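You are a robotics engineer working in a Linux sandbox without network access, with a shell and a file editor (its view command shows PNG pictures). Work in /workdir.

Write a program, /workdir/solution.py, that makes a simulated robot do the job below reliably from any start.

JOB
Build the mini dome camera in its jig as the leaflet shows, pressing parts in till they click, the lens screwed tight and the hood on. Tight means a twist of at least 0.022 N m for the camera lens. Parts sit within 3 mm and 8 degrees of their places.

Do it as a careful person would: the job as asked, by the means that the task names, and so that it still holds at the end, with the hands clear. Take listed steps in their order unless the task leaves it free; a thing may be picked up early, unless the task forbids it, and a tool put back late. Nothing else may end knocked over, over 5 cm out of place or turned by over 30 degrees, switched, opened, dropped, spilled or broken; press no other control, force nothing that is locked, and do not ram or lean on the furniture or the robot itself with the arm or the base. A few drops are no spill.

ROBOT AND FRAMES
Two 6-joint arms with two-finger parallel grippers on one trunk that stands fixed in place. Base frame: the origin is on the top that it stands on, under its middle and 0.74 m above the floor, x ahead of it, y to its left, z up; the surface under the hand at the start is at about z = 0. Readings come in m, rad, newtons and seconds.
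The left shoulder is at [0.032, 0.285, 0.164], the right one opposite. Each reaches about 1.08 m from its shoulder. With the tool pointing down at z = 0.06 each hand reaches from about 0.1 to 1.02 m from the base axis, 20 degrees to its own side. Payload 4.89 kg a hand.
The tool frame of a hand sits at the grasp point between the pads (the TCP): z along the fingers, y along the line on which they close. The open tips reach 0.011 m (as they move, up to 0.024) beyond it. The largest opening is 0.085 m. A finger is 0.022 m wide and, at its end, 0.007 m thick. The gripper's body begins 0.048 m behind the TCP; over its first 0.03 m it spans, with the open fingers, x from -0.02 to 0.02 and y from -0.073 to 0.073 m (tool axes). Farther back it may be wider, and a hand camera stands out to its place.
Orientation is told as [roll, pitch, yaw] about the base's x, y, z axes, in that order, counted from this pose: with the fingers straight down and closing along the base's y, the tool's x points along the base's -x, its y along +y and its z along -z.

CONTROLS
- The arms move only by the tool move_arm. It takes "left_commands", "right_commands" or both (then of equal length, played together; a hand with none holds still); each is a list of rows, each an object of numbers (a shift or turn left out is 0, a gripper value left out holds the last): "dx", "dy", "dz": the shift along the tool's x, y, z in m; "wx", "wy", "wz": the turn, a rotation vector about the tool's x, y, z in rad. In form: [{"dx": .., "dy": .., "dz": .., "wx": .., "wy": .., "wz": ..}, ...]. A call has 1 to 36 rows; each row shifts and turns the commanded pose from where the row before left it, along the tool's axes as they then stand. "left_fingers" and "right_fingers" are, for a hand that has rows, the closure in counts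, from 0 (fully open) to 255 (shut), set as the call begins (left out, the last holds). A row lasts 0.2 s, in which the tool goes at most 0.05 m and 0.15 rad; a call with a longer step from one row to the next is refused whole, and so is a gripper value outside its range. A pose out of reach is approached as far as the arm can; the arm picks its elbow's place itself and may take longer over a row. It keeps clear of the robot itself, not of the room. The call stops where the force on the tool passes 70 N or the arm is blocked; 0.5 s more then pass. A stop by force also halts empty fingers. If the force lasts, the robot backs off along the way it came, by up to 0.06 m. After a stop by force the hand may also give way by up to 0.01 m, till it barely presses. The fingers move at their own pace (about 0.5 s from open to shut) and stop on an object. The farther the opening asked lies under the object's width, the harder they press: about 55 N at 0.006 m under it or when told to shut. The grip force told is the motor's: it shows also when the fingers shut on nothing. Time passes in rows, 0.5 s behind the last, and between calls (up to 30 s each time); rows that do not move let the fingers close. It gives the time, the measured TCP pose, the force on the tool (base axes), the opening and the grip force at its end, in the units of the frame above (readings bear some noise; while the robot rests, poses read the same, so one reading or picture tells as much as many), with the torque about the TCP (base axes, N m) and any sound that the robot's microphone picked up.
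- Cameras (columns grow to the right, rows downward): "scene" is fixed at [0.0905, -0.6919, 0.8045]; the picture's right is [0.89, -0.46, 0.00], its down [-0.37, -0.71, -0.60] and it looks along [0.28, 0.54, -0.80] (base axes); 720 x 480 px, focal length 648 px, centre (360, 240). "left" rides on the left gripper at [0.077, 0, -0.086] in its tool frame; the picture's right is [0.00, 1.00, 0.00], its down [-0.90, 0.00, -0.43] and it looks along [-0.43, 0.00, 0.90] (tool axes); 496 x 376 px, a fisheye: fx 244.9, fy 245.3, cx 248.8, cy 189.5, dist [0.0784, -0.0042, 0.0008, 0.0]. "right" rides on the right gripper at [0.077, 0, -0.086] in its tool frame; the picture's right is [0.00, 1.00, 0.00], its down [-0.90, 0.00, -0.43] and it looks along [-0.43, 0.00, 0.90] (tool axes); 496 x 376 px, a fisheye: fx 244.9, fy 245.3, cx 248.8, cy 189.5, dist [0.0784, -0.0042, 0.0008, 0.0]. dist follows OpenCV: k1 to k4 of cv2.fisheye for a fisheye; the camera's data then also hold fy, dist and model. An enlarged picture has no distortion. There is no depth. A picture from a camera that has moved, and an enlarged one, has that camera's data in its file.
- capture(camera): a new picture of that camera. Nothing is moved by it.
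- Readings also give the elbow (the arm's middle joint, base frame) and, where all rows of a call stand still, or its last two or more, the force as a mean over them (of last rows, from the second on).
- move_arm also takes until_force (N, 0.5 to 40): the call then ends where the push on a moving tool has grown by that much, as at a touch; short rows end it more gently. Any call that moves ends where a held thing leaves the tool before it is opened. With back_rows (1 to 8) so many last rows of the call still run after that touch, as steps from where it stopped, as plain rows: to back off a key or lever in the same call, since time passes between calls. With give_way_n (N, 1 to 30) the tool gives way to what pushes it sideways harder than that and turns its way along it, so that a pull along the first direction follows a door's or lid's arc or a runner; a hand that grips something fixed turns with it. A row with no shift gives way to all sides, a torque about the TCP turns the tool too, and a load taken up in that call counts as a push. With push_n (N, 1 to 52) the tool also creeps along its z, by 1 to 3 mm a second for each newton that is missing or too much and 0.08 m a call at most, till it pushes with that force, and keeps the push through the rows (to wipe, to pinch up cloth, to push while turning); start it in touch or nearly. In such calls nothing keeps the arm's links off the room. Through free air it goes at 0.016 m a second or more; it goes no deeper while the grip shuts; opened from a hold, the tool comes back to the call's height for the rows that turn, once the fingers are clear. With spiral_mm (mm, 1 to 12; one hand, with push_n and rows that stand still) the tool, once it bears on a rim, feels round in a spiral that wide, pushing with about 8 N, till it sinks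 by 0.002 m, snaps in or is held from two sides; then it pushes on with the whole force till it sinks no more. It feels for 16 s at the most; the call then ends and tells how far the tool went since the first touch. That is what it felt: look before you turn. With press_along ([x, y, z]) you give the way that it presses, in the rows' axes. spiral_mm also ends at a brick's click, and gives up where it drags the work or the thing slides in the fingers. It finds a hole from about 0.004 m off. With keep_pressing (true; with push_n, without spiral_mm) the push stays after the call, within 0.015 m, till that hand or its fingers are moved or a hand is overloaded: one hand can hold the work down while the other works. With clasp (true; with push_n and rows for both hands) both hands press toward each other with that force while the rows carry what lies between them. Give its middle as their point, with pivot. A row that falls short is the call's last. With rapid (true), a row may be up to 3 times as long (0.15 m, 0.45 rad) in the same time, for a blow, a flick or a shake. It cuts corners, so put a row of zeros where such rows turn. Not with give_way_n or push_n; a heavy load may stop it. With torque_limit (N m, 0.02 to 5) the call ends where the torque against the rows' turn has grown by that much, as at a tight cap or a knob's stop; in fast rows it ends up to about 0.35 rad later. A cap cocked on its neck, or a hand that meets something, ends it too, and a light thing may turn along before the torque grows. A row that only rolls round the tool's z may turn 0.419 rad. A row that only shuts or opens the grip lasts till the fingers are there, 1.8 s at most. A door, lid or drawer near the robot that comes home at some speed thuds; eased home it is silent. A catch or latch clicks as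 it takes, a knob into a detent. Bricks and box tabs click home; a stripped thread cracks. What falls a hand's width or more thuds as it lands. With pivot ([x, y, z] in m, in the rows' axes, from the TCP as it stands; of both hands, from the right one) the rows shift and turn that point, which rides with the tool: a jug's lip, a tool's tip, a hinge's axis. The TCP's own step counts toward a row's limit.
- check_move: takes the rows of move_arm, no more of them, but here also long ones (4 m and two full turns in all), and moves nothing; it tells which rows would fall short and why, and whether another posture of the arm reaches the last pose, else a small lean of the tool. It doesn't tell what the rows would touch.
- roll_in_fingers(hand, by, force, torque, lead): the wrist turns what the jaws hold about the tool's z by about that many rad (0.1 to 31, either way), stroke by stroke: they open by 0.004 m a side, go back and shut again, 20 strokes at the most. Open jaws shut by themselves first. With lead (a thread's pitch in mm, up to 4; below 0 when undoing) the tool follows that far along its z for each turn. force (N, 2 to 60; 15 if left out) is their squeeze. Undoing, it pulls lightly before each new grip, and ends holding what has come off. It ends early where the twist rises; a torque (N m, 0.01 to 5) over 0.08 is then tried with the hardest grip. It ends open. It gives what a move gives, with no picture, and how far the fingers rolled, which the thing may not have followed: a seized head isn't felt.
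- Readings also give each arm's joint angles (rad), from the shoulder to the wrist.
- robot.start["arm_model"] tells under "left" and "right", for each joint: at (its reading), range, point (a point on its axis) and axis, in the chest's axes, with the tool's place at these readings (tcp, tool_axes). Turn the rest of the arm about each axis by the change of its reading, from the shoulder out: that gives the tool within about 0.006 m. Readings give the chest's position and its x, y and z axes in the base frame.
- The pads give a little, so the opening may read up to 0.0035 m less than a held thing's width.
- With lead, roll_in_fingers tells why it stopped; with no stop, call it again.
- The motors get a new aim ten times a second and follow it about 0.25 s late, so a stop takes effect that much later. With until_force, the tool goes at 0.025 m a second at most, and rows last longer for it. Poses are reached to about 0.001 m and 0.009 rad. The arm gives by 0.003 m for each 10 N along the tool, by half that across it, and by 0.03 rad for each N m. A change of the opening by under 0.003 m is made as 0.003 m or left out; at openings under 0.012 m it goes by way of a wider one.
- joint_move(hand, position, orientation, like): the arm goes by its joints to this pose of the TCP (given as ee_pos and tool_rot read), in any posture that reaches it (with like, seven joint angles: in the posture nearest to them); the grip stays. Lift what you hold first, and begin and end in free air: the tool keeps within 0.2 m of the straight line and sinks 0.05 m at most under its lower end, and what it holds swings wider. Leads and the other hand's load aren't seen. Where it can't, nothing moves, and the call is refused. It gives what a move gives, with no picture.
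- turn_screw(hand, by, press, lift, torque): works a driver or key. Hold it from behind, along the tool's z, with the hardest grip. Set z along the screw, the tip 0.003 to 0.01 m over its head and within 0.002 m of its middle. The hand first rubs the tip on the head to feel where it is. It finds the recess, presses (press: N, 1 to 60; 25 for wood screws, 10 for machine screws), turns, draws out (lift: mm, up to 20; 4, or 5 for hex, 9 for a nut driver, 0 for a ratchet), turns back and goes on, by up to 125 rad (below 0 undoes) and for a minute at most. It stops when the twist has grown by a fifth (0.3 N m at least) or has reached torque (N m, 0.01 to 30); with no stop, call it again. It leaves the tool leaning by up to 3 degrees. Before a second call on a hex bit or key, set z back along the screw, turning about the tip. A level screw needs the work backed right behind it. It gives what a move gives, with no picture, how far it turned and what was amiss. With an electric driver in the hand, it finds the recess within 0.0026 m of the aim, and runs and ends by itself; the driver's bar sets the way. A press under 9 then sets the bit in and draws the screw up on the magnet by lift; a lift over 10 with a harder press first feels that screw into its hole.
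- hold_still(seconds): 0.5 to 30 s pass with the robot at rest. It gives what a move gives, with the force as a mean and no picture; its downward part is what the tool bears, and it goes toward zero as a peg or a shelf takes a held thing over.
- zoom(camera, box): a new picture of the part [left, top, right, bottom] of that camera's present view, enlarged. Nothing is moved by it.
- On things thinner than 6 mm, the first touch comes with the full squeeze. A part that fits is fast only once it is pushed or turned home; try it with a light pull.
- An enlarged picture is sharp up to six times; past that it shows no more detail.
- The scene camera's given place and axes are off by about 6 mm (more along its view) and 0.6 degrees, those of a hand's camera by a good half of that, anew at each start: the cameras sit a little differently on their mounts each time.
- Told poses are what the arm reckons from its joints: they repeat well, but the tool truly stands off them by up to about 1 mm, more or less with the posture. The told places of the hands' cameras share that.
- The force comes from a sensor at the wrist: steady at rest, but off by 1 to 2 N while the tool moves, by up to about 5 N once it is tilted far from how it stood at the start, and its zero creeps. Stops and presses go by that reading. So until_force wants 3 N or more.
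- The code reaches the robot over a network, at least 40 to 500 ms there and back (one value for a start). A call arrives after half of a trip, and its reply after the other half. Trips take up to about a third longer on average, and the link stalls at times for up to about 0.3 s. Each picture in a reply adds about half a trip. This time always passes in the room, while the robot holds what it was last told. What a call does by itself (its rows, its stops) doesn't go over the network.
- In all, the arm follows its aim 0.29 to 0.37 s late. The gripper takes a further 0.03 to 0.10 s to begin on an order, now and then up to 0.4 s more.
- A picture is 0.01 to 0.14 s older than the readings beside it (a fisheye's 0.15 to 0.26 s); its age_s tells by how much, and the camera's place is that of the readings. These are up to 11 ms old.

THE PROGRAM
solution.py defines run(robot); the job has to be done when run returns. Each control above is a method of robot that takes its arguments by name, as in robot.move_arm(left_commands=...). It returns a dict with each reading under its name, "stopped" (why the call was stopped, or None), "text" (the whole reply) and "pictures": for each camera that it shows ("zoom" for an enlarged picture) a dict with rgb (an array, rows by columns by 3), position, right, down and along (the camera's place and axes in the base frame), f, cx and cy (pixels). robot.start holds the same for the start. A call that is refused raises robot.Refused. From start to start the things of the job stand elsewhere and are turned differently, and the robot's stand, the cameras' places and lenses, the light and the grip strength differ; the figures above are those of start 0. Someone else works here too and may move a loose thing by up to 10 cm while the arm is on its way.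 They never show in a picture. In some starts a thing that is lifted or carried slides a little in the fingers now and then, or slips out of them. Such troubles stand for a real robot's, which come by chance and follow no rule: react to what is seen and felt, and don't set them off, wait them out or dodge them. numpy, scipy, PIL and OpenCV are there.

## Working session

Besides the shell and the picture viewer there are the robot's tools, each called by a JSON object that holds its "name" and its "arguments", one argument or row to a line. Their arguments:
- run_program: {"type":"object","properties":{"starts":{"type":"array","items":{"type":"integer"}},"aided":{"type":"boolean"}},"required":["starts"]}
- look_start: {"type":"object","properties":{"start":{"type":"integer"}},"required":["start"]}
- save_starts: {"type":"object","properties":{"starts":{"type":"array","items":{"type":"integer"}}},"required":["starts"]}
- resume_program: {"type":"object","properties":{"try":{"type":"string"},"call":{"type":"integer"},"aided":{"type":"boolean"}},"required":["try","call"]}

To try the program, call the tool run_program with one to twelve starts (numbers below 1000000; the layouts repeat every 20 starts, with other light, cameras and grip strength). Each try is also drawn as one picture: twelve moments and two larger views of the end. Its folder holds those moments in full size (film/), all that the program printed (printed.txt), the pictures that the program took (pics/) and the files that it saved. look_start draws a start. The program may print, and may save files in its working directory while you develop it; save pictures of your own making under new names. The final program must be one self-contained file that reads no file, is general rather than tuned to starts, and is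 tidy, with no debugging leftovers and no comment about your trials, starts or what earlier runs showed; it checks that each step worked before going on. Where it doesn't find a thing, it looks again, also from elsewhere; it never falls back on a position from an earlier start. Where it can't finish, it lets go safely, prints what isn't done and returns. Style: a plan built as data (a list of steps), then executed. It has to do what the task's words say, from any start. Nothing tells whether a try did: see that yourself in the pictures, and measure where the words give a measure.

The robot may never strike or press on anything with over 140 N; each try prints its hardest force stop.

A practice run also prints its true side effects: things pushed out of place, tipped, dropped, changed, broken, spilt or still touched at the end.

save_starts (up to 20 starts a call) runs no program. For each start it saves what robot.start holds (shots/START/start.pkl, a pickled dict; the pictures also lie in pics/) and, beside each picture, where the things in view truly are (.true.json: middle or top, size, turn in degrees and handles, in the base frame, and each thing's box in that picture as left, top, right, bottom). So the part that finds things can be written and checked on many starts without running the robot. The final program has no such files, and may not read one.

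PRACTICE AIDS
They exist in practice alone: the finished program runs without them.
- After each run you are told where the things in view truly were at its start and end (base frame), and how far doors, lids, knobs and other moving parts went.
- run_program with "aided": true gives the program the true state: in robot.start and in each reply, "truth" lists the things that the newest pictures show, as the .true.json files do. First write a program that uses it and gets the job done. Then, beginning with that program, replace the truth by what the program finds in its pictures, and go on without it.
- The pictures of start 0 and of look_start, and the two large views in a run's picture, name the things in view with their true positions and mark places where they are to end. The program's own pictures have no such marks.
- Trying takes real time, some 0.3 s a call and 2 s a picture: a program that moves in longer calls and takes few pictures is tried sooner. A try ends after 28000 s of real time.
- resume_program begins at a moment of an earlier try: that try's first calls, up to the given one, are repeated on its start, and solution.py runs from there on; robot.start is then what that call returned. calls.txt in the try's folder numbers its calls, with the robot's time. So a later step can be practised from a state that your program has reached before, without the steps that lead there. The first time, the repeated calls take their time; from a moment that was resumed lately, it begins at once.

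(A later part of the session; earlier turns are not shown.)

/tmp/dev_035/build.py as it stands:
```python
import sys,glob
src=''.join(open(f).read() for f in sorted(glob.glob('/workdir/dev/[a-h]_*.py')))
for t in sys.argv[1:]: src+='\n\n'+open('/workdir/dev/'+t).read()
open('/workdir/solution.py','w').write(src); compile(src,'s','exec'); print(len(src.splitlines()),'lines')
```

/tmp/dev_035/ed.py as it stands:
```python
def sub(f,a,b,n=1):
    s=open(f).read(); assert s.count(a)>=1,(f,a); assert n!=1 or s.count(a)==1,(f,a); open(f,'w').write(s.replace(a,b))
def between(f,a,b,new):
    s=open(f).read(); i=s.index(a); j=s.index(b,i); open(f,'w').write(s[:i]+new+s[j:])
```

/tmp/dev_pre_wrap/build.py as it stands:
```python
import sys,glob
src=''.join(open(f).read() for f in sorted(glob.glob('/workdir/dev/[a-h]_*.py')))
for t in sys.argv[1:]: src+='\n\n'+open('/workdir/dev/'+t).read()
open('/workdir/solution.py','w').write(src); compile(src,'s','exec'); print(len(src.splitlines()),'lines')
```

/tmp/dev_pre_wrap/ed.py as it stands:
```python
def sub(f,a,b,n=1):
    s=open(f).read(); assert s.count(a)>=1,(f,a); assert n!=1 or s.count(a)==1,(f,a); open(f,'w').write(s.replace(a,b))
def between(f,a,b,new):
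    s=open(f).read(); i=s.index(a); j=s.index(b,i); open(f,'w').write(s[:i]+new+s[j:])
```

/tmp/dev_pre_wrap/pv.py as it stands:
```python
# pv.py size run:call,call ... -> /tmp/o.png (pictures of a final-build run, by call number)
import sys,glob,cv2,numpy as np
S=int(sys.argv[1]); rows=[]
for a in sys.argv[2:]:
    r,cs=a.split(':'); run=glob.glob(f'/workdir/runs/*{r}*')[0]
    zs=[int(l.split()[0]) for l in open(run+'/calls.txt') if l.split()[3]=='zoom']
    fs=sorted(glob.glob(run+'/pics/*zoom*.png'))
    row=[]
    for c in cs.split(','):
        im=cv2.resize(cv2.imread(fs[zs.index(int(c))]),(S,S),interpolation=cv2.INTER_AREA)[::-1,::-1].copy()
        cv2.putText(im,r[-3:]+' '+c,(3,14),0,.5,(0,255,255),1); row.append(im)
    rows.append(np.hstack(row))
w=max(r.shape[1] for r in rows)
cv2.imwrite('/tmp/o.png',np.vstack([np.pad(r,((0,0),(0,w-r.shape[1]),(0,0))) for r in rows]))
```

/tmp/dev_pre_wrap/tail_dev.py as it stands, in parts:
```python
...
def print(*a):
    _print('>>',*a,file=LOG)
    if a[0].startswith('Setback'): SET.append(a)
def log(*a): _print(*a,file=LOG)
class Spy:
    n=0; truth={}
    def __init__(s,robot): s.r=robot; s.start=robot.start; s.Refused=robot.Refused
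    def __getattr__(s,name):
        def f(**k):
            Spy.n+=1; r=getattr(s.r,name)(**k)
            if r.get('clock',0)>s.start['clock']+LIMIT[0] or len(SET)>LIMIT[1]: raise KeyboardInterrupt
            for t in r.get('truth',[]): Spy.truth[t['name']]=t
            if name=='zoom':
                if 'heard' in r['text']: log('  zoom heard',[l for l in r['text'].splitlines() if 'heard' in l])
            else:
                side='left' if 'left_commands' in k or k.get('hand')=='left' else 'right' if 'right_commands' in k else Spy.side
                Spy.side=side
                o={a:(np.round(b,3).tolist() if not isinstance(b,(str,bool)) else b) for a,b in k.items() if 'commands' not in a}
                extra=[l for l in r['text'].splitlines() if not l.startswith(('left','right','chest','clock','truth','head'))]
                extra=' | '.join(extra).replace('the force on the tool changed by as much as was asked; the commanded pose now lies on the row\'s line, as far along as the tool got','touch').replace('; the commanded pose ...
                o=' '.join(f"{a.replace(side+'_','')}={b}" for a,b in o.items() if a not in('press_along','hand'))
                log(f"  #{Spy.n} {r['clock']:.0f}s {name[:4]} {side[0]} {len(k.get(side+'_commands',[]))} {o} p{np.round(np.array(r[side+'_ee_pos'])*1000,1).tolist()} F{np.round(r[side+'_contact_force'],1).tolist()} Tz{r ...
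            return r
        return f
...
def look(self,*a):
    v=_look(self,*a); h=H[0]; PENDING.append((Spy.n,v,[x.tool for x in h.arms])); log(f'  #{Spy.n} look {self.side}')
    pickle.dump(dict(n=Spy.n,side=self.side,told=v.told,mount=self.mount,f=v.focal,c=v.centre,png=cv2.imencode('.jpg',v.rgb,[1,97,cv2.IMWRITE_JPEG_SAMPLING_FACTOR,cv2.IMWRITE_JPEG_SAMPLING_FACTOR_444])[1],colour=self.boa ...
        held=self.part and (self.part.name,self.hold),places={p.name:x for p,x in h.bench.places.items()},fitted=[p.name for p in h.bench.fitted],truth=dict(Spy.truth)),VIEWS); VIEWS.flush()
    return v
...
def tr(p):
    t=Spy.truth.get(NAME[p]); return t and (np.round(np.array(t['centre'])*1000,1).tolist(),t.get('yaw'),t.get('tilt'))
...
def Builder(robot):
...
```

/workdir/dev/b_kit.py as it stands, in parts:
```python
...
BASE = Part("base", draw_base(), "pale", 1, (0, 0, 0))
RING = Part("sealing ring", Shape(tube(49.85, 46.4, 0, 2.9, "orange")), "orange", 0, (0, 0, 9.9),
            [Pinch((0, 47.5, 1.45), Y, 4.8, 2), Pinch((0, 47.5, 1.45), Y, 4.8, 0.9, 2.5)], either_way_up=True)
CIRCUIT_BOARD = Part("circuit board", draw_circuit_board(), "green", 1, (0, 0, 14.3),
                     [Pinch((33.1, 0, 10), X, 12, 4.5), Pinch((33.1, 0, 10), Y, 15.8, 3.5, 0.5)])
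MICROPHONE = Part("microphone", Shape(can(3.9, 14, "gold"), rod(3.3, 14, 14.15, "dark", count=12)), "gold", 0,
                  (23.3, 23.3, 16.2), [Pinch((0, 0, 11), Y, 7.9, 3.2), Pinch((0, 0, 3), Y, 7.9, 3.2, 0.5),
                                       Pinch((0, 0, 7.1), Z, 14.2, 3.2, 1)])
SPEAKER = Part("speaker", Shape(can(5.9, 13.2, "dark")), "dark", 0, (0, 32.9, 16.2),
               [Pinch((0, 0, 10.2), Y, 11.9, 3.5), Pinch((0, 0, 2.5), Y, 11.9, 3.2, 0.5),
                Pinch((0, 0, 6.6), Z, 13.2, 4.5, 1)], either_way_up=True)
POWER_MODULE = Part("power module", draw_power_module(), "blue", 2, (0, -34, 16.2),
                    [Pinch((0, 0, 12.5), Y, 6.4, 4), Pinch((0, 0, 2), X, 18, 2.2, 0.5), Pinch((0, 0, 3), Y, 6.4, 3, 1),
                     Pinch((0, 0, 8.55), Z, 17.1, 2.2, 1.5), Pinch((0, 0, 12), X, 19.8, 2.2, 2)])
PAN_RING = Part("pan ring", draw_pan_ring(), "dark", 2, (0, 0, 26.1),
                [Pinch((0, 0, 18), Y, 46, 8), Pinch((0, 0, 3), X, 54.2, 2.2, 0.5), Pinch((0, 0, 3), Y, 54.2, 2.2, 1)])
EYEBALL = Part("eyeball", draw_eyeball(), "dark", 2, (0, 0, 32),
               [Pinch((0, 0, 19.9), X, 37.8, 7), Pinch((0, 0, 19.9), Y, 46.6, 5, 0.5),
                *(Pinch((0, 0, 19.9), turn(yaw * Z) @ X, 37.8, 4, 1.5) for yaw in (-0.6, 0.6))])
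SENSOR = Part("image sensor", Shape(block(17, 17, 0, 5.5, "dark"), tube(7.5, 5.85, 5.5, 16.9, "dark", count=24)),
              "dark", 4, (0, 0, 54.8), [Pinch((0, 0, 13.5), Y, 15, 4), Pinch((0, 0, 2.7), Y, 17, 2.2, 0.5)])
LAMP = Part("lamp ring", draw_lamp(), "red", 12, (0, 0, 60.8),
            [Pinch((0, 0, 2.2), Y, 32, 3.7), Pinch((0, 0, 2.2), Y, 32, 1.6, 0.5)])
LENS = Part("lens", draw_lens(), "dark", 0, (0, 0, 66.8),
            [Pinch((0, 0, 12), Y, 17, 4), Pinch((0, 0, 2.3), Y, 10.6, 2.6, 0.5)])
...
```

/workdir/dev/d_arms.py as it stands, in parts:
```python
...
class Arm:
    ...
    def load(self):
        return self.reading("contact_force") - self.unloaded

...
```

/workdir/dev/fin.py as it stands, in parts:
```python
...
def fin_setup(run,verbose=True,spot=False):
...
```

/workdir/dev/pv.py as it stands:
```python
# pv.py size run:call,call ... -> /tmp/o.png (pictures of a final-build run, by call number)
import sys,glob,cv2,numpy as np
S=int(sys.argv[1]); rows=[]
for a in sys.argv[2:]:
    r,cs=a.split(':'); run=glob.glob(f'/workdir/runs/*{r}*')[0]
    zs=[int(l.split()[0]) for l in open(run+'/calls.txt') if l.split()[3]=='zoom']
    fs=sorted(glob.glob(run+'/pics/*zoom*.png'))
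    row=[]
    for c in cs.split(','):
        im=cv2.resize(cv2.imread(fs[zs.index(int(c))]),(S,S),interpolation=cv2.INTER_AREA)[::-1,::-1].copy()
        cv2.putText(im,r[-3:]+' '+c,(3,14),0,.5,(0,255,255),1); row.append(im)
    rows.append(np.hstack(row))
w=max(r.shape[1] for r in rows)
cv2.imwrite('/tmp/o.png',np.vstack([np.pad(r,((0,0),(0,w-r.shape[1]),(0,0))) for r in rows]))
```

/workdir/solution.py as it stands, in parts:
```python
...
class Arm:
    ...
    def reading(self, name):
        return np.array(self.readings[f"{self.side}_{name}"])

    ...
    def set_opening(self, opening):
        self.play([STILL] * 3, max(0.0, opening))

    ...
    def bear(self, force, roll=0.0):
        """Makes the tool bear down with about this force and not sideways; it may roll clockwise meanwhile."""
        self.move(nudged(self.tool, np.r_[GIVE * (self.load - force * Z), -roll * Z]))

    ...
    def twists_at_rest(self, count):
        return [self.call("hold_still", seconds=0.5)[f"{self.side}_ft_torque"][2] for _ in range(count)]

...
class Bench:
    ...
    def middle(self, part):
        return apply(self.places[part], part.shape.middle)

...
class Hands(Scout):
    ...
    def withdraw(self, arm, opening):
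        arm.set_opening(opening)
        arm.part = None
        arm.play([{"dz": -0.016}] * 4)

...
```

View /tmp/o.png

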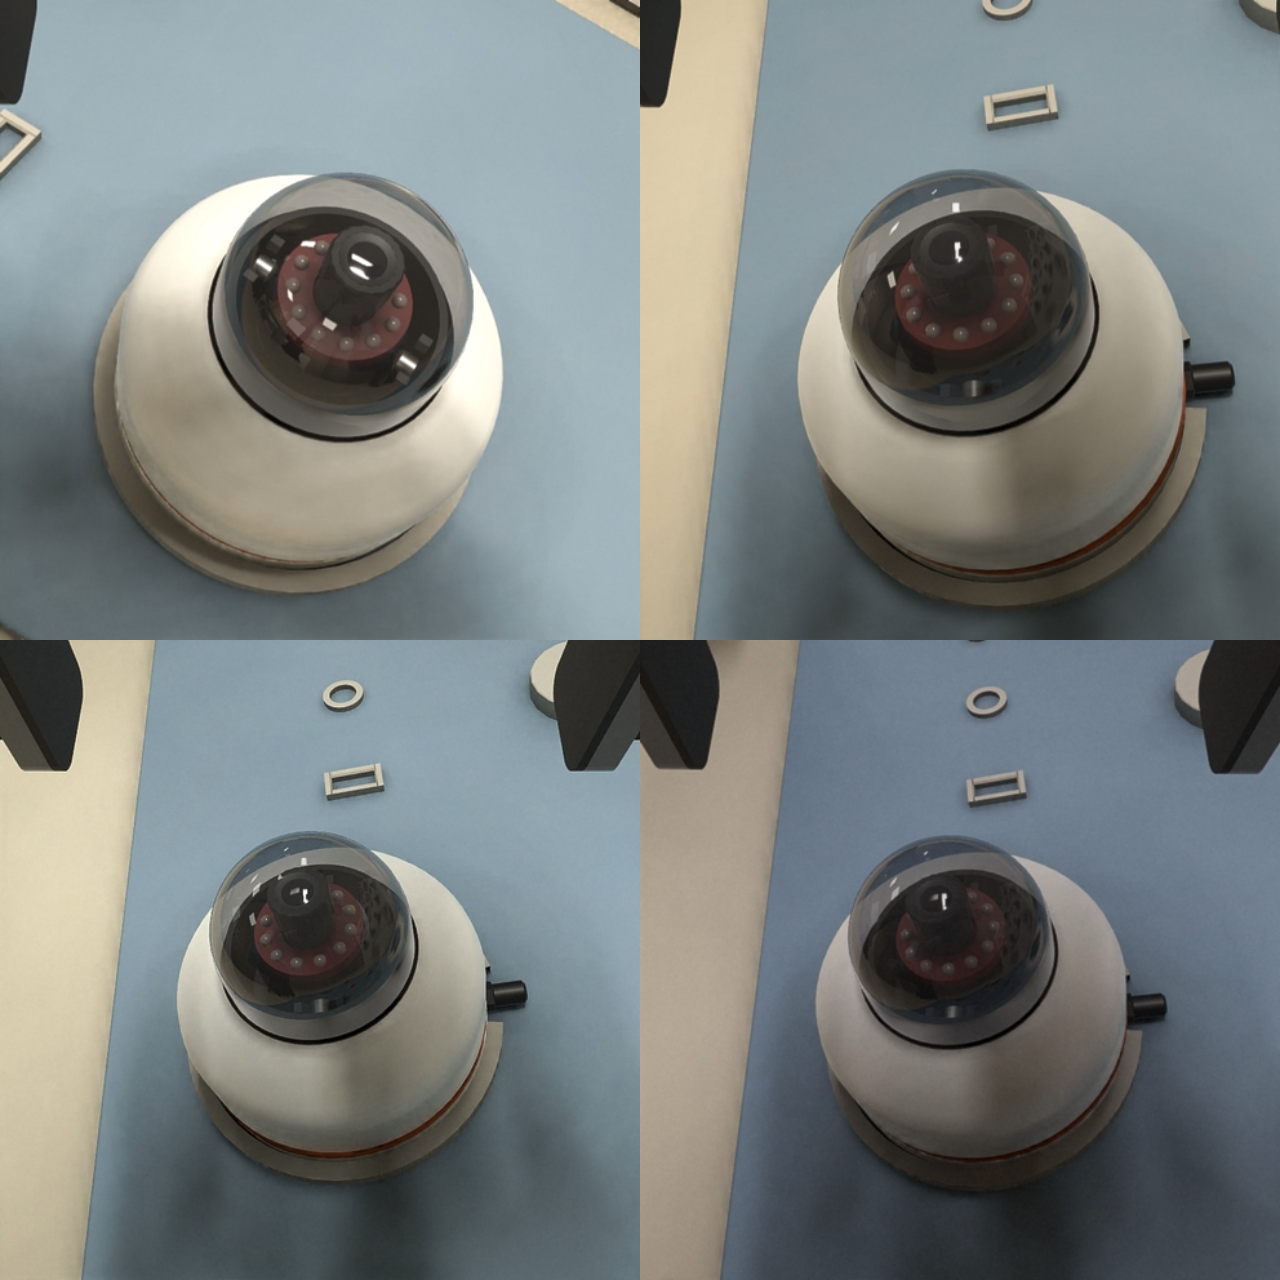

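```bash
cd /workdir; python3 dev/pv.py 400 048_start718:386,387,397 048_start718:399,401,466 && cp /tmp/o.png /tmp/o718.png
```

```text
(no output)
```

View /tmp/o718.png

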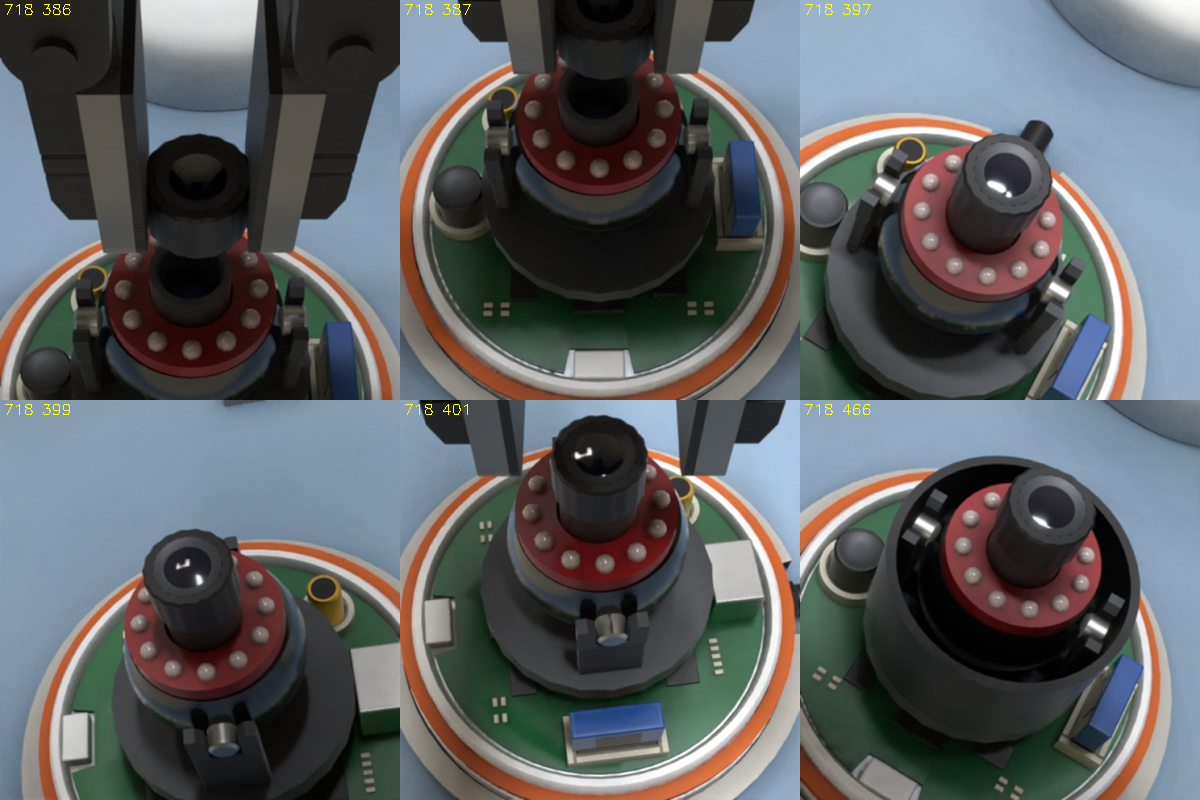

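{"name": "save_starts", "arguments": {
  "starts": [718]
}}

```text
shots/718: start.pkl, pics/000_scene.true.json, pics/000_right.true.json, pics/000_left.true.json
```

```bash
cd /workdir; sed -n 1330,1415p solution.py; sed -n 255,345p solution.py; cat dev/fin.py; grep -n "^GIVE\|^LIGHT\|^FIRM\|^STILL" solution.py
```

```text
class Setback(Exception):
    """A step went wrong and has to be begun again."""


def backed(tool, by):
    return tool @ pose(-by * Z)


class Scout:
    """Moves the hands over the bench and finds things with their cameras."""

    def __init__(self, robot):
        self.readings = dict(robot.start, clicks=0)
        self.arms = [Arm(robot, self.readings, side) for side in ("left", "right")]
        self.bench = Bench()
        self.surveys = cycle(SURVEYS)

    def check_grip(self, arm):
        part = arm.part
        if part and not arm.gripping:
            self.bench.last_seen[part] = apply(arm.tool @ arm.hold, part.shape.middle) * [1, 1, 0]
            self.bench.fumbles[arm.grip.pinch] += 1
            arm.part = None
            raise Setback(f"the {part.name} slipped out of the fingers")

    def travel(self, arm, goal, opening=None):
        """Goes up, across and down, over the parts and clear of the leaflet and the shoulders."""
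        points = hand_points(round(arm.opening, 2))
        if arm.part:
            points = np.vstack([points, apply(arm.hold, arm.part.shape.corners)])
        for height in np.arange(CLEAR, 0.35, 0.04):
            ends = [shifted(end, max(0.0, height - apply(end, points)[:, 2].min()) * Z) for end in (arm.tool, goal)]
            way = arm.way([*ends, goal])
            way[1:-1] = [shifted(tool, arm.outward(tool)) for tool in way[1:-1]]
            depths = (self.bench.behind_leaflet(apply(tool, points)).max() for tool in way)
            if self.bench.leaflet is None or all(depth < -4 * MM for depth in depths):
                break
        arrived = arm.follow(way, opening=opening)
        self.check_grip(arm)
        if not arrived:
            arm.blocked.append(goal)
            raise Setback(f"the {arm.side} arm didn't get through")

    def park(self, arm):
        spot = tool_down([0.5, 0.36 * arm.sign, 0.6])
        if distance(arm.tool, spot) > 0.02:
            self.travel(arm, spot)

    def lead(self, arm):
        """Gives one arm the bench to itself."""
        self.park(self.arms[arm is self.arms[0]])

    def survey(self):
        """For each arm, pictures of its half of the bench; each time from other places."""
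        x, lean, *stops = next(self.surveys)
        views = {arm: [] for arm in self.arms}
        for arm, line in zip(self.arms, stops):
            self.lead(arm)
            for y in line:
                tool = tool_down([x, y, 0.36]) @ spin(lean, Y)
                self.travel(arm, tool, WIDE_OPEN)
                views[arm] += [arm.look(apply(tool, [behind, 0, 0.36]), 0.135) for behind in (0.17, -0.03)]
        return views

    def set_up(self):
        """Finds the base and the parts, and learns how each hand's camera sits."""
        views = self.survey()
        for arm in self.arms:
            arm.board_colour = board_colour([view.rgb for view in views[arm]])
            for view in views[arm]:
                view.board_colour = arm.board_colour
        everything = sum(views.values(), [])
        base, _ = self.bench.find_base(everything)
        if base is None:
            raise Setback("the base is nowhere to be seen")
        for arm in self.arms[::-1]:
            base = self.calibrate(arm, base)
            for view in views[arm]:
                view.camera = view.told @ arm.mount
        self.bench.places[BASE] = base
        self.bench.find_fixtures(everything)
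        for thorough in (False, True):
            for parts in LOOK_ALIKES:
                self.bench.spot(parts, everything, thorough)

    def calibrate(self, arm, base):
    return Shape(loft(loops, "dark"), *(rod(3, 17, 23.3, "metal", count=16, place=pose(19.85 * Z, turn(angle * X)))
                                        for angle in (-np.pi / 2, np.pi / 2)))


def draw_lamp():
    bead = [(0, 4), *((1.75 * np.cos(a), 4.8 + 1.75 * np.sin(a)) for a in np.linspace(-0.47, np.pi / 2, 5))]
    diodes = [lathe(bead, "red", at[:2], 12) for at in circle(12.65, 0, count=12)]
    return Shape(tube(16, 7.95, 0, 4, "red"), *diodes)


def draw_lens():
    profile = [(0, 0), (4.4, 0), (5.3, 0.8), (5.3, 6.1), (8.5, 6.1), (8.5, 15.6), (4.5, 15.6), (0, 15.6)]
    return Shape(lathe(profile, ["dark"] * 6 + ["glass"] * 2, count=24))


def draw_hood():
    shoulder = [(38.4 + 11.5 * np.cos(a), 20.6 + 11.5 * np.sin(a)) for a in np.linspace(0, 1.1, 4)]
    bubble = [(29.5 * np.cos(a), 47.9 + 29.5 * np.sin(a)) for a in np.linspace(0, np.pi / 2, 7)]
    profile = [(46.5, 0), (49.9, 0), *shoulder, (30.6, 38), (29.5, 37.7), *bubble, (0, 40), (28, 36), (46.5, 22)]
    return Shape(lathe(profile, ["white"] * 6 + ["dark"] + ["glass"] * 9 + ["white"] * 2))


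def draw_stands():
    """What is fixed to the kit board, in the frame of the base."""
    holders = [(10, 6.8, 15, 175), (8, 4.7, 15, 235), (8.5, 5.5, 170, -145), (16, 12.4, 10, -210)]
    return Shape(rod(23.8, 0, 10, "cream", (125, 150)), rod(8.2, 10, 12.8, "cream", (125, 150)),
                 rod(11.5, 0, 10, "cream", (105, -180)), frame((26, 13.6), (19.5, 7.6), 0, 4, "cream", (15, 115)),
                 *(block(108, 6, 0, 8, "cream", (125, y)) for y in (260, 310)),
                 *(tube(outer, inner, 0, 4, "cream", (x, y), 24) for outer, inner, x, y in holders))


@dataclass(frozen=True, eq=False)
class Pinch:
    """Where the pads can meet a part (mm), how far the tips go past the middle, and how second-rate that is."""
    middle: tuple
    closing: np.ndarray
    width: float
    depth: float
    cost: float = 0.0


class Part:
    """A part of the kit; symmetry counts the turns about z that leave it the same (0: it is round)."""

    def __init__(self, name, shape, paint, symmetry, seat, pinches=(), either_way_up=False):
        self.name, self.shape, self.paint, self.symmetry, self.pinches = name, shape, paint, symmetry, pinches
        self.seat = pose(MM * np.array(seat))
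        self.cloud = shape.cloud()
        self.attitudes = [down for down in self.ways_to_rest() if not either_way_up or down[2] < 0.9]

    def spins(self, steps=24):
        count = self.symmetry or steps
        return [spin(2 * np.pi * number / count) for number in range(count)]

    def sits_in(self, seat, place):
        """Whether the part, at a place, is in a seat, or is about to click into it."""
        lean = angle_between(place[:3, 2], Z)
        rise = (place - seat)[2, 3] + lean * self.shape.radius
        return distance(place, seat) < 2.5 * MM and lean < 0.06 and rise < 2.9 * MM

    def ways_to_rest(self):
        """The directions, in the part's frame, that can point down as it rests; upright comes first."""
        faces = ConvexHull(self.shape.corners).equations
        weight = self.shape.scatter(500)[0].mean(0)
        feet = weight - faces[:, :3] * (faces @ np.r_[weight, 1])[:, None]
        steady = faces[(np.c_[feet, np.ones(len(feet))] @ faces.T).max(1) < 0.1 * MM]
        heights, found = -steady @ np.r_[weight, 1], [-Z]
        for down in steady[np.argsort(heights), :3][np.sort(heights) < 3.6 * heights.min()]:
            if max((turned[:3, :3] @ down @ np.transpose(found)).max() for turned in self.spins()) < np.cos(0.4):
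                found.append(down if self.symmetry else np.array([np.hypot(*down[:2]), 0, down[2]]))
        return found


BASE = Part("base", draw_base(), "pale", 1, (0, 0, 0))
RING = Part("sealing ring", Shape(tube(49.85, 46.4, 0, 2.9, "orange")), "orange", 0, (0, 0, 9.9),
            [Pinch((0, 47.5, 1.45), Y, 4.8, 2), Pinch((0, 47.5, 1.45), Y, 4.8, 0.9, 2.5)], either_way_up=True)
CIRCUIT_BOARD = Part("circuit board", draw_circuit_board(), "green", 1, (0, 0, 14.3),
                     [Pinch((33.1, 0, 10), X, 12, 4.5), Pinch((33.1, 0, 10), Y, 15.8, 3.5, 0.5)])
MICROPHONE = Part("microphone", Shape(can(3.9, 14, "gold"), rod(3.3, 14, 14.15, "dark", count=12)), "gold", 0,
                  (23.3, 23.3, 16.2), [Pinch((0, 0, 11), Y, 7.9, 3.2), Pinch((0, 0, 3), Y, 7.9, 3.2, 0.5),
                                       Pinch((0, 0, 7.1), Z, 14.2, 3.2, 1)])
SPEAKER = Part("speaker", Shape(can(5.9, 13.2, "dark")), "dark", 0, (0, 32.9, 16.2),
               [Pinch((0, 0, 10.2), Y, 11.9, 3.5), Pinch((0, 0, 2.5), Y, 11.9, 3.2, 0.5),
                Pinch((0, 0, 6.6), Z, 13.2, 4.5, 1)], either_way_up=True)
POWER_MODULE = Part("power module", draw_power_module(), "blue", 2, (0, -34, 16.2),
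                    [Pinch((0, 0, 12.5), Y, 6.4, 4), Pinch((0, 0, 2), X, 18, 2.2, 0.5), Pinch((0, 0, 3), Y, 6.4, 3, 1),
                     Pinch((0, 0, 8.55), Z, 17.1, 2.2, 1.5), Pinch((0, 0, 12), X, 19.8, 2.2, 2)])
PAN_RING = Part("pan ring", draw_pan_ring(), "dark", 2, (0, 0, 26.1),
                [Pinch((0, 0, 18), Y, 46, 8), Pinch((0, 0, 3), X, 54.2, 2.2, 0.5), Pinch((0, 0, 3), Y, 54.2, 2.2, 1)])
EYEBALL = Part("eyeball", draw_eyeball(), "dark", 2, (0, 0, 32),
               [Pinch((0, 0, 19.9), X, 37.8, 7), Pinch((0, 0, 19.9), Y, 46.6, 5, 0.5),
# offline replay helpers for final-build runs
from tools import *
def fin_pics(run):
    d=glob.glob(f'/workdir/runs/*{run}*')[0]
    zs=[int(l.split()[0]) for l in open(d+'/calls.txt') if l.split()[3]=='zoom']
    fs=sorted(glob.glob(d+'/pics/*_zoom.png'),key=lambda f:int(f.split('/')[-1].split('_')[0]))
    return dict(zip(zs,fs))
COT=pose([0.077,0,-0.086],Rotation.from_matrix(np.transpose([[0,1,0],[-0.9026,0,-0.4305],[-0.4305,0,0.9026]])).as_matrix())
def fin_view(f,mount=np.eye(4),colour=None,opening=0.085):
    j=json.load(open(f[:-3]+'json')); j['rgb']=cv2.imread(f)[...,::-1]
    tool=camera_pose(j)@inverse(COT)
    v=View(j,mount,fingers(tool,opening),colour); v.tool=tool; return v
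def yaw_of(p): return round(float(np.degrees(turn_between(np.eye(4),p)[2])),2)
def fin_setup(run,verbose=True,spot=False):
    P=fin_pics(run); ks=list(P)
    V={'left':[fin_view(P[k]) for k in ks[:4]],'right':[fin_view(P[k]) for k in ks[4:10]]}
    C={h:board_colour([v.rgb for v in V[h]]) for h in V}
    for h in V:
        for v in V[h]: v.board_colour=C[h]
    b=Bench(); ev=V['left']+V['right']
    base,m=b.find_base(ev); log=[f'find {yaw_of(base)} ({m:.2f})']
    M={}
    for h,kk in (('right',ks[10:14]),('left',ks[14:18])):
        vs=[fin_view(P[k],colour=C[h]) for k in kk]
        M[h],base,s=fit_mount(vs,base); log.append(f'{h} {yaw_of(base)} ({s:.2f})')
        for v in V[h]: v.camera=v.told@M[h]
    b.places[BASE]=base; b.find_fixtures(ev); log.append(f'board {yaw_of(b.board)} {np.round((b.board-base)[:3,3]*1000,1)} leaflet {yaw_of(b.leaflet)}')
    if spot:
        for th in (False,True):
            for parts in LOOK_ALIKES: b.spot(parts,ev,th)
    if verbose: print(run,*log,flush=True)
    return b,P,M,C
if __name__=='__main__':
    for r in sys.argv[1:]: fin_setup(r)
641:STILL = {"dz": 0.0}
645:LIGHT, FIRM = 3.3 * MM, 7 * MM           # grips, by how far the fingers aim under a part's width
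646:GIVE = MM * np.array([0.1, 0.1, 0.28])   # of an arm, for each newton across and along the tool
```

```bash
cd /workdir/dev; cat > mkck718.py <<'EOF'
from fin import *
import pickle
b,P,M,C=fin_setup('048_start718',spot=True)
st=pickle.load(open('/workdir/shots/718/start.pkl','rb'))
base=b.places[BASE]; print(base[:3,3])
done=[RING,CIRCUIT_BOARD,MICROPHONE,SPEAKER,POWER_MODULE,PAN_RING,EYEBALL,SENSOR,LAMP,LENS]
for p in done: b.places[p]=base@p.seat
for n in (399,426):
    pickle.dump(dict(n=n,places={p.name:v for p,v in b.places.items()},fitted=[p.name for p in [BASE]+done],fix=(b.board,b.leaflet,b.stands),start=st,readings=dict(clicks=0),
      last={},due=0,fitter='right',step='lens',arms=[(M[h],C[h],None,None,None) for h in('left','right')]),open(f'/workdir/dev/ck718_{n}.pkl','wb'))
print([p.name for p in b.places])
print(json.load(open(P[401][:-3]+'json')))
EOF
python3 mkck718.py; ls ../runs/048_start718/pics | sed -n 95,125p | tr '\n' ' '
```

```text
048_start718 find 0.09 (0.84) right 0.16 (1.00) left -0.01 (1.00) board 0.01 [-0.4  0.5  0.1] leaflet -0.54
[ 0.24479669 -0.11993708  0.00800023]
['base', 'circuit board', 'sealing ring', 'hood', 'lamp ring', 'microphone', 'power module', 'pan ring', 'eyeball', 'lens', 'image sensor', 'speaker', 'liner']
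{'position': [0.2354, -0.1968, 0.2103], 'right': [-0.9924, 0.1229, -0.0003], 'down': [0.111, 0.8974, 0.4271], 'along': [0.0528, 0.4238, -0.9043], 'f': 1012.3, 'cx': 260.1, 'cy': 280.7, 'age_s': 0.202}
210_zoom.json 210_zoom.png 212_zoom.json 212_zoom.png 214_zoom.json 214_zoom.png 225_zoom.json 225_zoom.png 226_zoom.json 226_zoom.png 238_zoom.json 238_zoom.png 239_zoom.json 239_zoom.png 254_zoom.json 254_zoom.png 256_zoom.json 256_zoom.png 258_zoom.json 258_zoom.png 272_zoom.json 272_zoom.png 274_zoom.json 274_zoom.png 277_zoom.json 277_zoom.png 287_zoom.json 287_zoom.png 288_zoom.json 288_zoom.png 318_zoom.json 
```

```bash
cd /workdir/dev; cat > tail_probe.py <<'EOF'
def _run(robot):
    h=Builder(robot); arm=h.arms[1]; b=h.bench
    def st(): log('     T',arm.reading('ft_torque').tolist(),'rot',np.degrees(arm.reading('tool_rot')).round(2).tolist())
    def see():
        arm.look(b.middle(BASE),0.08); log('   TRUE',*[(p.name,tr(p)) for p in (LENS,SENSOR,EYEBALL,PAN_RING,BASE)]); 
    def rest(n): log('   REST',np.round(np.mean(arm.twists_at_rest(n)),3))
    log('F',arm.reading('contact_force'),arm.reading('ee_pos'),arm.opening); st(); see(); log(Spy.truth.get('camera lens'))
    rest(4)
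    arm.unloaded=np.zeros(3)
    arm.bear(0); st()
    for r in [0.138]*2+[0.035]*8:
        arm.bear(0,r); st()
    see(); log(Spy.truth.get('camera lens')); rest(4)
    arm.set_opening(0.025); st(); rest(8); see()
    arm.set_opening(0.0145); st(); rest(4); see()
    for r in [0.035]*6:
        arm.bear(0,r); st()
    see()
    h.withdraw(arm,0.025); see()
EOF
echo /workdir/dev/ck718_426.pkl > resume.txt; python3 build.py tail_dev.py tail_probe.py
```

```text
2065 lines
```

{"name": "resume_program", "arguments": {
  "try": "048_start718",
  "call": 426,
  "aided": true
}}

```text
start 718: the program ran to its end; ended at 984 s after 2 calls; force stops 0; side effects: none; picture: runs/050_start718/film.png
truly, at the start (base frame, m): sealing ring middle [0.37, 0.165, 0.018], turned -90.0 degrees; infrared lamp ring middle [0.35, -0.3, 0.021], turned -90.0 degrees; dome liner middle [0.326, -0.411, 0.022], turned -47.0 degrees; round circuit board middle [0.341, 0.08, 0.021], turned 143.0 degrees; power module middle [0.218, 0.053, 0.011], turned -76.0 degrees; speaker middle [0.249, 0.025, 0.015], turned 28.0 degrees; microphone middle [0.287, 0.194, 0.012], turned 108.0 degrees; pan ring middle [0.211, -0.404, 0.024], turned 112.0 degrees; camera eyeball middle [0.291, -0.267, 0.022], turned 141.0 degrees; image sensor middle [0.451, -0.205, 0.017], turned 175.0 degrees; camera lens middle [0.333, -0.052, 0.016], turned 110.0 degrees; mini dome hood middle [0.396, -0.128, 0.047], turned 88.0 degrees; dome leaflet middle [0.577, -0.088, 0.133], turned -90.0 degrees; dome kit board middle [0.305, -0.12, 0.011], turned -90.0 degrees; mini dome base middle [0.252, -0.12, 0.024], turned -90.0 degrees
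truly, at the end (base frame, m): sealing ring middle [0.245, -0.119, 0.02], turned -118.0 degrees; infrared lamp ring middle [0.245, -0.12, 0.072], turned -30.0 degrees; dome liner middle [0.326, -0.411, 0.022], turned -47.0 degrees; round circuit board middle [0.245, -0.12, 0.029], turned -90.0 degrees; power module middle [0.245, -0.154, 0.032], turned 90.0 degrees; speaker middle [0.245, -0.087, 0.03], turned -43.0 degrees; microphone middle [0.269, -0.097, 0.031], turned -163.0 degrees; pan ring middle [0.245, -0.12, 0.05], turned 90.0 degrees; camera eyeball middle [0.245, -0.12, 0.055], turned -90.0 degrees; image sensor middle [0.245, -0.12, 0.072], turned 179.0 degrees; camera lens middle [0.245, -0.12, 0.084], turned 106.0 degrees; mini dome hood middle [0.396, -0.128, 0.047], turned 88.0 degrees; mini dome base middle [0.252, -0.12, 0.024], turned -90.0 degrees; dome kit board middle [0.305, -0.12, 0.011], turned -90.0 degrees; dome leaflet middle [0.577, -0.088, 0.133], turned -90.0 degrees
CRASH
fitted 10
```

```bash
cd /workdir; cat runs/050_start718/log.txt | cut -c1-400
```

```text
F [-0.2 -0.3 -0.2] [ 0.2452 -0.1203  0.1049] 0.0255
     T [0.03, -0.01, 0.07] rot [-0.17, -0.29, 83.37]
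  #427 look right
   TRUE ('lens', ([245.0, -120.0, 84.0], 106.0, 0)) ('image sensor', ([245.0, -120.0, 72.0], 179.0, 0)) ('eyeball', ([245.0, -120.0, 55.0], -90.0, 0)) ('pan ring', ([245.0, -120.0, 50.0], 90.0, 0)) ('base', ([252.0, -120.0, 24.0], -90.0, 0))
{'name': 'camera lens', 'centre': [0.245, -0.12, 0.084], 'size': [0.017, 0.017, 0.016], 'yaw': 106.0, 'tilt': 0, 'foot_top_z': [0.076, 0.092]}
Traceback (most recent call last):
  File "solution.py", line 2041, in run
    try: _run(Spy(robot))
         ~~~~^^^^^^^^^^^^
  File "solution.py", line 2054, in _run
    rest(4)
    ~~~~^^^
  File "solution.py", line 2052, in rest
    def rest(n): log('   REST',np.round(np.mean(arm.twists_at_rest(n)),3))
                                                ~~~~~~~~~~~~~~~~~~^^^
  File "solution.py", line 844, in twists_at_rest
    return [self.call("hold_still", seconds=0.5)[f"{self.side}_ft_torque"][2] for _ in range(count)]
            ~~~~~~~~~^^^^^^^^^^^^^^^^^^^^^^^^^^^
  File "solution.py", line 782, in call
    reply = getattr(self.robot, control)(**arguments)
  File "solution.py", line 1945, in f
    side='left' if 'left_commands' in k or k.get('hand')=='left' else 'right' if 'right_commands' in k else Spy.side
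                                                                                                            ^^^^^^^^
AttributeError: type object 'Spy' has no attribute 'side'
```

```bash
cd /workdir/dev; sed -i 's/    n=0; truth={}/    n=0; truth={}; side="right"/' tail_dev.py; python3 - <<'EOF'
from ed import *
sub('tail_probe.py',"    rest(4)\n    arm.unloaded=np.zeros(3)\n","    arm.unloaded=np.array([-.2,-.3,-.2]); arm.set_opening(0.0145); st()\n")
EOF
python3 build.py tail_dev.py tail_probe.py
```

```text
2064 lines
```

{"name": "resume_program", "arguments": {
  "try": "048_start718",
  "call": 426,
  "aided": true
}}

```text
start 718: the program ran to its end; ended at 1038 s after 44 calls; force stops 0; side effects: none; picture: runs/051_start718/film.png
truly, at the start (base frame, m): sealing ring middle [0.37, 0.165, 0.018], turned -90.0 degrees; infrared lamp ring middle [0.35, -0.3, 0.021], turned -90.0 degrees; dome liner middle [0.326, -0.411, 0.022], turned -47.0 degrees; round circuit board middle [0.341, 0.08, 0.021], turned 143.0 degrees; power module middle [0.218, 0.053, 0.011], turned -76.0 degrees; speaker middle [0.249, 0.025, 0.015], turned 28.0 degrees; microphone middle [0.287, 0.194, 0.012], turned 108.0 degrees; pan ring middle [0.211, -0.404, 0.024], turned 112.0 degrees; camera eyeball middle [0.291, -0.267, 0.022], turned 141.0 degrees; image sensor middle [0.451, -0.205, 0.017], turned 175.0 degrees; camera lens middle [0.333, -0.052, 0.016], turned 110.0 degrees; mini dome hood middle [0.396, -0.128, 0.047], turned 88.0 degrees; dome leaflet middle [0.577, -0.088, 0.133], turned -90.0 degrees; dome kit board middle [0.305, -0.12, 0.011], turned -90.0 degrees; mini dome base middle [0.252, -0.12, 0.024], turned -90.0 degrees
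truly, at the end (base frame, m): sealing ring middle [0.245, -0.119, 0.02], turned -118.0 degrees; infrared lamp ring middle [0.245, -0.12, 0.072], turned -30.0 degrees; dome liner middle [0.326, -0.411, 0.022], turned -47.0 degrees; round circuit board middle [0.245, -0.12, 0.029], turned -90.0 degrees; power module middle [0.245, -0.154, 0.032], turned 90.0 degrees; speaker middle [0.245, -0.087, 0.03], turned -43.0 degrees; pan ring middle [0.245, -0.12, 0.05], turned 90.0 degrees; camera eyeball middle [0.245, -0.12, 0.055], turned -90.0 degrees; image sensor middle [0.245, -0.12, 0.072], turned 179.0 degrees; camera lens middle [0.245, -0.12, 0.084], turned 62.0 degrees; mini dome hood middle [0.396, -0.128, 0.047], turned 88.0 degrees; mini dome base middle [0.252, -0.12, 0.024], turned -90.0 degrees; dome kit board middle [0.305, -0.12, 0.011], turned -90.0 degrees; dome leaflet middle [0.577, -0.088, 0.133], turned -90.0 degrees
fitted 10
```

```bash
cd /workdir; cat runs/051_start718/log.txt | cut -c1-330
```

```text
F [-0.2 -0.3 -0.2] [ 0.2452 -0.1203  0.1049] 0.0255
     T [0.03, -0.01, 0.07] rot [-0.17, -0.29, 83.37]
  #427 look right
   TRUE ('lens', ([245.0, -120.0, 84.0], 106.0, 0)) ('image sensor', ([245.0, -120.0, 72.0], 179.0, 0)) ('eyeball', ([245.0, -120.0, 55.0], -90.0, 0)) ('pan ring', ([245.0, -120.0, 50.0], 90.0, 0)) ('base', ([252.0, -120.0, 24.0], -90.0, 0))
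{'name': 'camera lens', 'centre': [0.245, -0.12, 0.084], 'size': [0.017, 0.017, 0.016], 'yaw': 106.0, 'tilt': 0, 'foot_top_z': [0.076, 0.092]}
  #428 984s move r 3 fingers=211 p[244.8, -120.3, 105.0] F[-0.9, 0.0, -0.3] Tz0.07 w16.7 g19 
     T [-0.01, -0.07, 0.07] rot [-0.17, -0.29, 83.37]
  #429 986s move r 3  p[244.8, -120.3, 105.0] F[-0.5, 0.2, -0.3] Tz0.07 w16.7 g18 
     T [-0.02, -0.05, 0.07] rot [-0.17, -0.29, 83.37]
  #430 987s move r 3  p[244.8, -120.3, 105.0] F[-0.1, 0.3, 0.3] Tz0.06 w16.7 g18 
     T [-0.06, -0.04, 0.06] rot [-0.29, -0.29, 75.52]
  #431 989s move r 3  p[244.8, -120.3, 104.9] F[-0.2, 0.3, -0.3] Tz0.07 w16.7 g18 
     T [-0.06, -0.02, 0.07] rot [-0.29, -0.29, 67.49]
  #432 990s move r 3  p[244.8, -120.3, 104.9] F[-0.1, -0.4, -1.1] Tz0.07 w16.7 g18 
     T [0.04, 0.0, 0.07] rot [-0.4, -0.29, 65.49]
  #433 992s move r 3  p[244.8, -120.2, 104.9] F[-0.5, 0.7, -0.6] Tz0.05 w16.7 g18 
     T [-0.12, -0.06, 0.05] rot [-0.46, -0.29, 63.37]
  #434 993s move r 3  p[244.8, -120.2, 104.9] F[-0.8, 0.1, -0.4] Tz0.07 w16.7 g18 
     T [-0.04, -0.09, 0.07] rot [-0.4, -0.29, 61.59]
  #435 994s move r 3  p[245.0, -120.3, 104.9] F[-1.2, -0.7, 1.8] Tz0.07 w16.7 g18 
     T [0.0, -0.09, 0.07] rot [-0.11, -0.23, 59.42]
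  #436 996s move r 3  p[244.7, -120.2, 104.9] F[0.4, -0.6, -0.3] Tz0.06 w16.7 g18 
     T [0.0, -0.02, 0.06] rot [-0.23, -0.17, 57.41]
  #437 998s move r 3  p[244.7, -120.2, 104.9] F[-0.1, -0.1, 0.0] Tz0.06 w16.7 g18 
     T [0.0, -0.02, 0.06] rot [-0.23, -0.23, 55.41]
  #438 999s move r 3  p[244.7, -120.2, 104.9] F[-0.6, 0.0, 0.0] Tz0.06 w16.7 g18 
     T [-0.02, -0.05, 0.06] rot [-0.34, -0.23, 53.23]
  #439 1000s move r 3  p[244.7, -120.2, 104.9] F[0.1, 0.0, -0.1] Tz0.05 w16.7 g18 
     T [-0.02, 0.02, 0.05] rot [-0.29, -0.29, 51.51]
  #440 look right
   TRUE ('lens', ([245.0, -120.0, 84.0], 74.0, 0)) ('image sensor', ([245.0, -120.0, 72.0], 179.0, 0)) ('eyeball', ([245.0, -120.0, 55.0], -90.0, 0)) ('pan ring', ([245.0, -120.0, 50.0], 90.0, 0)) ('base', ([252.0, -120.0, 24.0], -90.0, 0))
{'name': 'camera lens', 'centre': [0.245, -0.12, 0.084], 'size': [0.017, 0.017, 0.016], 'yaw': 74.0, 'tilt': 0, 'foot_top_z': [0.076, 0.092]}
  #441 1002s hold r 0 seconds=0.5 p[244.7, -120.2, 104.9] F[-0.1, -0.1, -0.2] Tz0.06 w16.7 g18 
  #442 1003s hold r 0 seconds=0.5 p[244.7, -120.2, 104.9] F[0.1, 0.0, -0.1] Tz0.06 w16.7 g18 
  #443 1005s hold r 0 seconds=0.5 p[244.7, -120.2, 104.9] F[0.0, -0.1, -0.3] Tz0.05 w16.7 g18 
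  #444 1006s hold r 0 seconds=0.5 p[244.7, -120.2, 104.9] F[-0.1, 0.1, -0.3] Tz0.05 w16.7 g18 
   REST 0.055
  #445 1008s move r 3 fingers=180 p[244.7, -120.2, 104.9] F[0.0, 0.1, -0.3] Tz0.05 w24.9 g0 
     T [-0.02, 0.0, 0.05] rot [-0.29, -0.29, 51.51]
  #446 1009s hold r 0 seconds=0.5 p[244.7, -120.2, 104.9] F[0.1, -0.1, -0.2] Tz0.05 w24.9 g0 
  #447 1010s hold r 0 seconds=0.5 p[244.7, -120.2, 104.9] F[0.2, 0.0, -0.4] Tz0.05 w24.9 g0 
  #448 1011s hold r 0 seconds=0.5 p[244.7, -120.2, 104.9] F[0.0, 0.0, -0.4] Tz0.06 w24.9 g0 
  #449 1013s hold r 0 seconds=0.5 p[244.7, -120.1, 104.9] F[0.2, -0.2, -0.3] Tz0.05 w24.9 g0 
  #450 1014s hold r 0 seconds=0.5 p[244.7, -120.2, 104.9] F[0.1, 0.0, -0.3] Tz0.06 w24.9 g0 
  #451 1015s hold r 0 seconds=0.5 p[244.7, -120.2, 104.9] F[0.0, 0.2, -0.4] Tz0.06 w24.9 g0 
  #452 1016s hold r 0 seconds=0.5 p[244.7, -120.2, 104.9] F[0.1, 0.2, -0.1] Tz0.05 w24.9 g0 
  #453 1018s hold r 0 seconds=0.5 p[244.7, -120.2, 104.9] F[0.1, -0.1, -0.2] Tz0.06 w24.9 g0 
   REST 0.055
  #454 look right
   TRUE ('lens', ([245.0, -120.0, 84.0], 74.0, 0)) ('image sensor', ([245.0, -120.0, 72.0], 179.0, 0)) ('eyeball', ([245.0, -120.0, 55.0], -90.0, 0)) ('pan ring', ([245.0, -120.0, 50.0], 90.0, 0)) ('base', ([252.0, -120.0, 24.0], -90.0, 0))
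  #455 1020s move r 3 fingers=211 p[244.8, -119.9, 105.1] F[0.2, 0.0, -0.4] Tz0.06 w16.7 g17 
     T [-0.01, 0.04, 0.06] rot [-0.29, -0.29, 51.51]
  #456 1021s hold r 0 seconds=0.5 p[244.8, -119.9, 105.1] F[0.2, -0.1, -0.1] Tz0.05 w16.7 g18 
  #457 1022s hold r 0 seconds=0.5 p[244.8, -119.9, 105.1] F[0.2, 0.0, -0.2] Tz0.05 w16.7 g17 
  #458 1024s hold r 0 seconds=0.5 p[244.8, -119.9, 105.1] F[0.3, 0.1, -0.3] Tz0.05 w16.7 g16 
  #459 1025s hold r 0 seconds=0.5 p[244.8, -119.9, 105.1] F[0.3, 0.0, -0.2] Tz0.06 w16.7 g17 
   REST 0.053
  #460 look right
   TRUE ('lens', ([245.0, -120.0, 84.0], 74.0, 0)) ('image sensor', ([245.0, -120.0, 72.0], 179.0, 0)) ('eyeball', ([245.0, -120.0, 55.0], -90.0, 0)) ('pan ring', ([245.0, -120.0, 50.0], 90.0, 0)) ('base', ([252.0, -120.0, 24.0], -90.0, 0))
  #461 1027s move r 3  p[244.8, -119.9, 105.1] F[-0.2, 0.2, -0.6] Tz0.06 w16.7 g17 
     T [-0.05, -0.04, 0.06] rot [-0.29, -0.29, 49.39]
  #462 1028s move r 3  p[244.8, -119.9, 105.1] F[0.4, 0.3, -0.6] Tz0.08 w16.7 g18 
     T [-0.06, 0.05, 0.08] rot [-0.29, -0.29, 47.61]
  #463 1030s move r 3  p[244.8, -119.9, 105.1] F[0.3, -0.1, 0.0] Tz0.06 w16.7 g17 
     T [0.0, 0.03, 0.06] rot [-0.29, -0.29, 45.61]
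  #464 1031s move r 3  p[244.9, -119.9, 105.1] F[-0.5, 0.0, -0.4] Tz0.06 w16.7 g17 
     T [-0.04, -0.06, 0.06] rot [-0.29, -0.29, 43.49]
  #465 1033s move r 3  p[244.9, -119.9, 105.1] F[-0.2, -0.2, -0.4] Tz0.05 w16.7 g16 
     T [-0.01, -0.02, 0.05] rot [-0.29, -0.29, 41.71]
  #466 1034s move r 3  p[244.9, -119.9, 105.1] F[0.5, 0.3, -0.3] Tz0.07 w16.7 g17 
     T [-0.05, 0.07, 0.07] rot [-0.29, -0.29, 39.71]
  #467 look right
   TRUE ('lens', ([245.0, -120.0, 84.0], 62.0, 0)) ('image sensor', ([245.0, -120.0, 72.0], 179.0, 0)) ('eyeball', ([245.0, -120.0, 55.0], -90.0, 0)) ('pan ring', ([245.0, -120.0, 50.0], 90.0, 0)) ('base', ([252.0, -120.0, 24.0], -90.0, 0))
  #468 1036s move r 3 fingers=180 p[244.9, -119.9, 105.0] F[0.7, 0.2, 0.0] Tz0.07 w24.9 g0 
  #469 1038s move r 4  p[244.5, -119.8, 168.9] F[-0.2, -0.1, -0.4] Tz0.05 w24.9 g0 
  #470 look right
   TRUE ('lens', ([245.0, -120.0, 84.0], 62.0, 0)) ('image sensor', ([245.0, -120.0, 72.0], 179.0, 0)) ('eyeball', ([245.0, -120.0, 55.0], -90.0, 0)) ('pan ring', ([245.0, -120.0, 50.0], 90.0, 0)) ('base', ([252.0, -120.0, 24.0], -90.0, 0))
```

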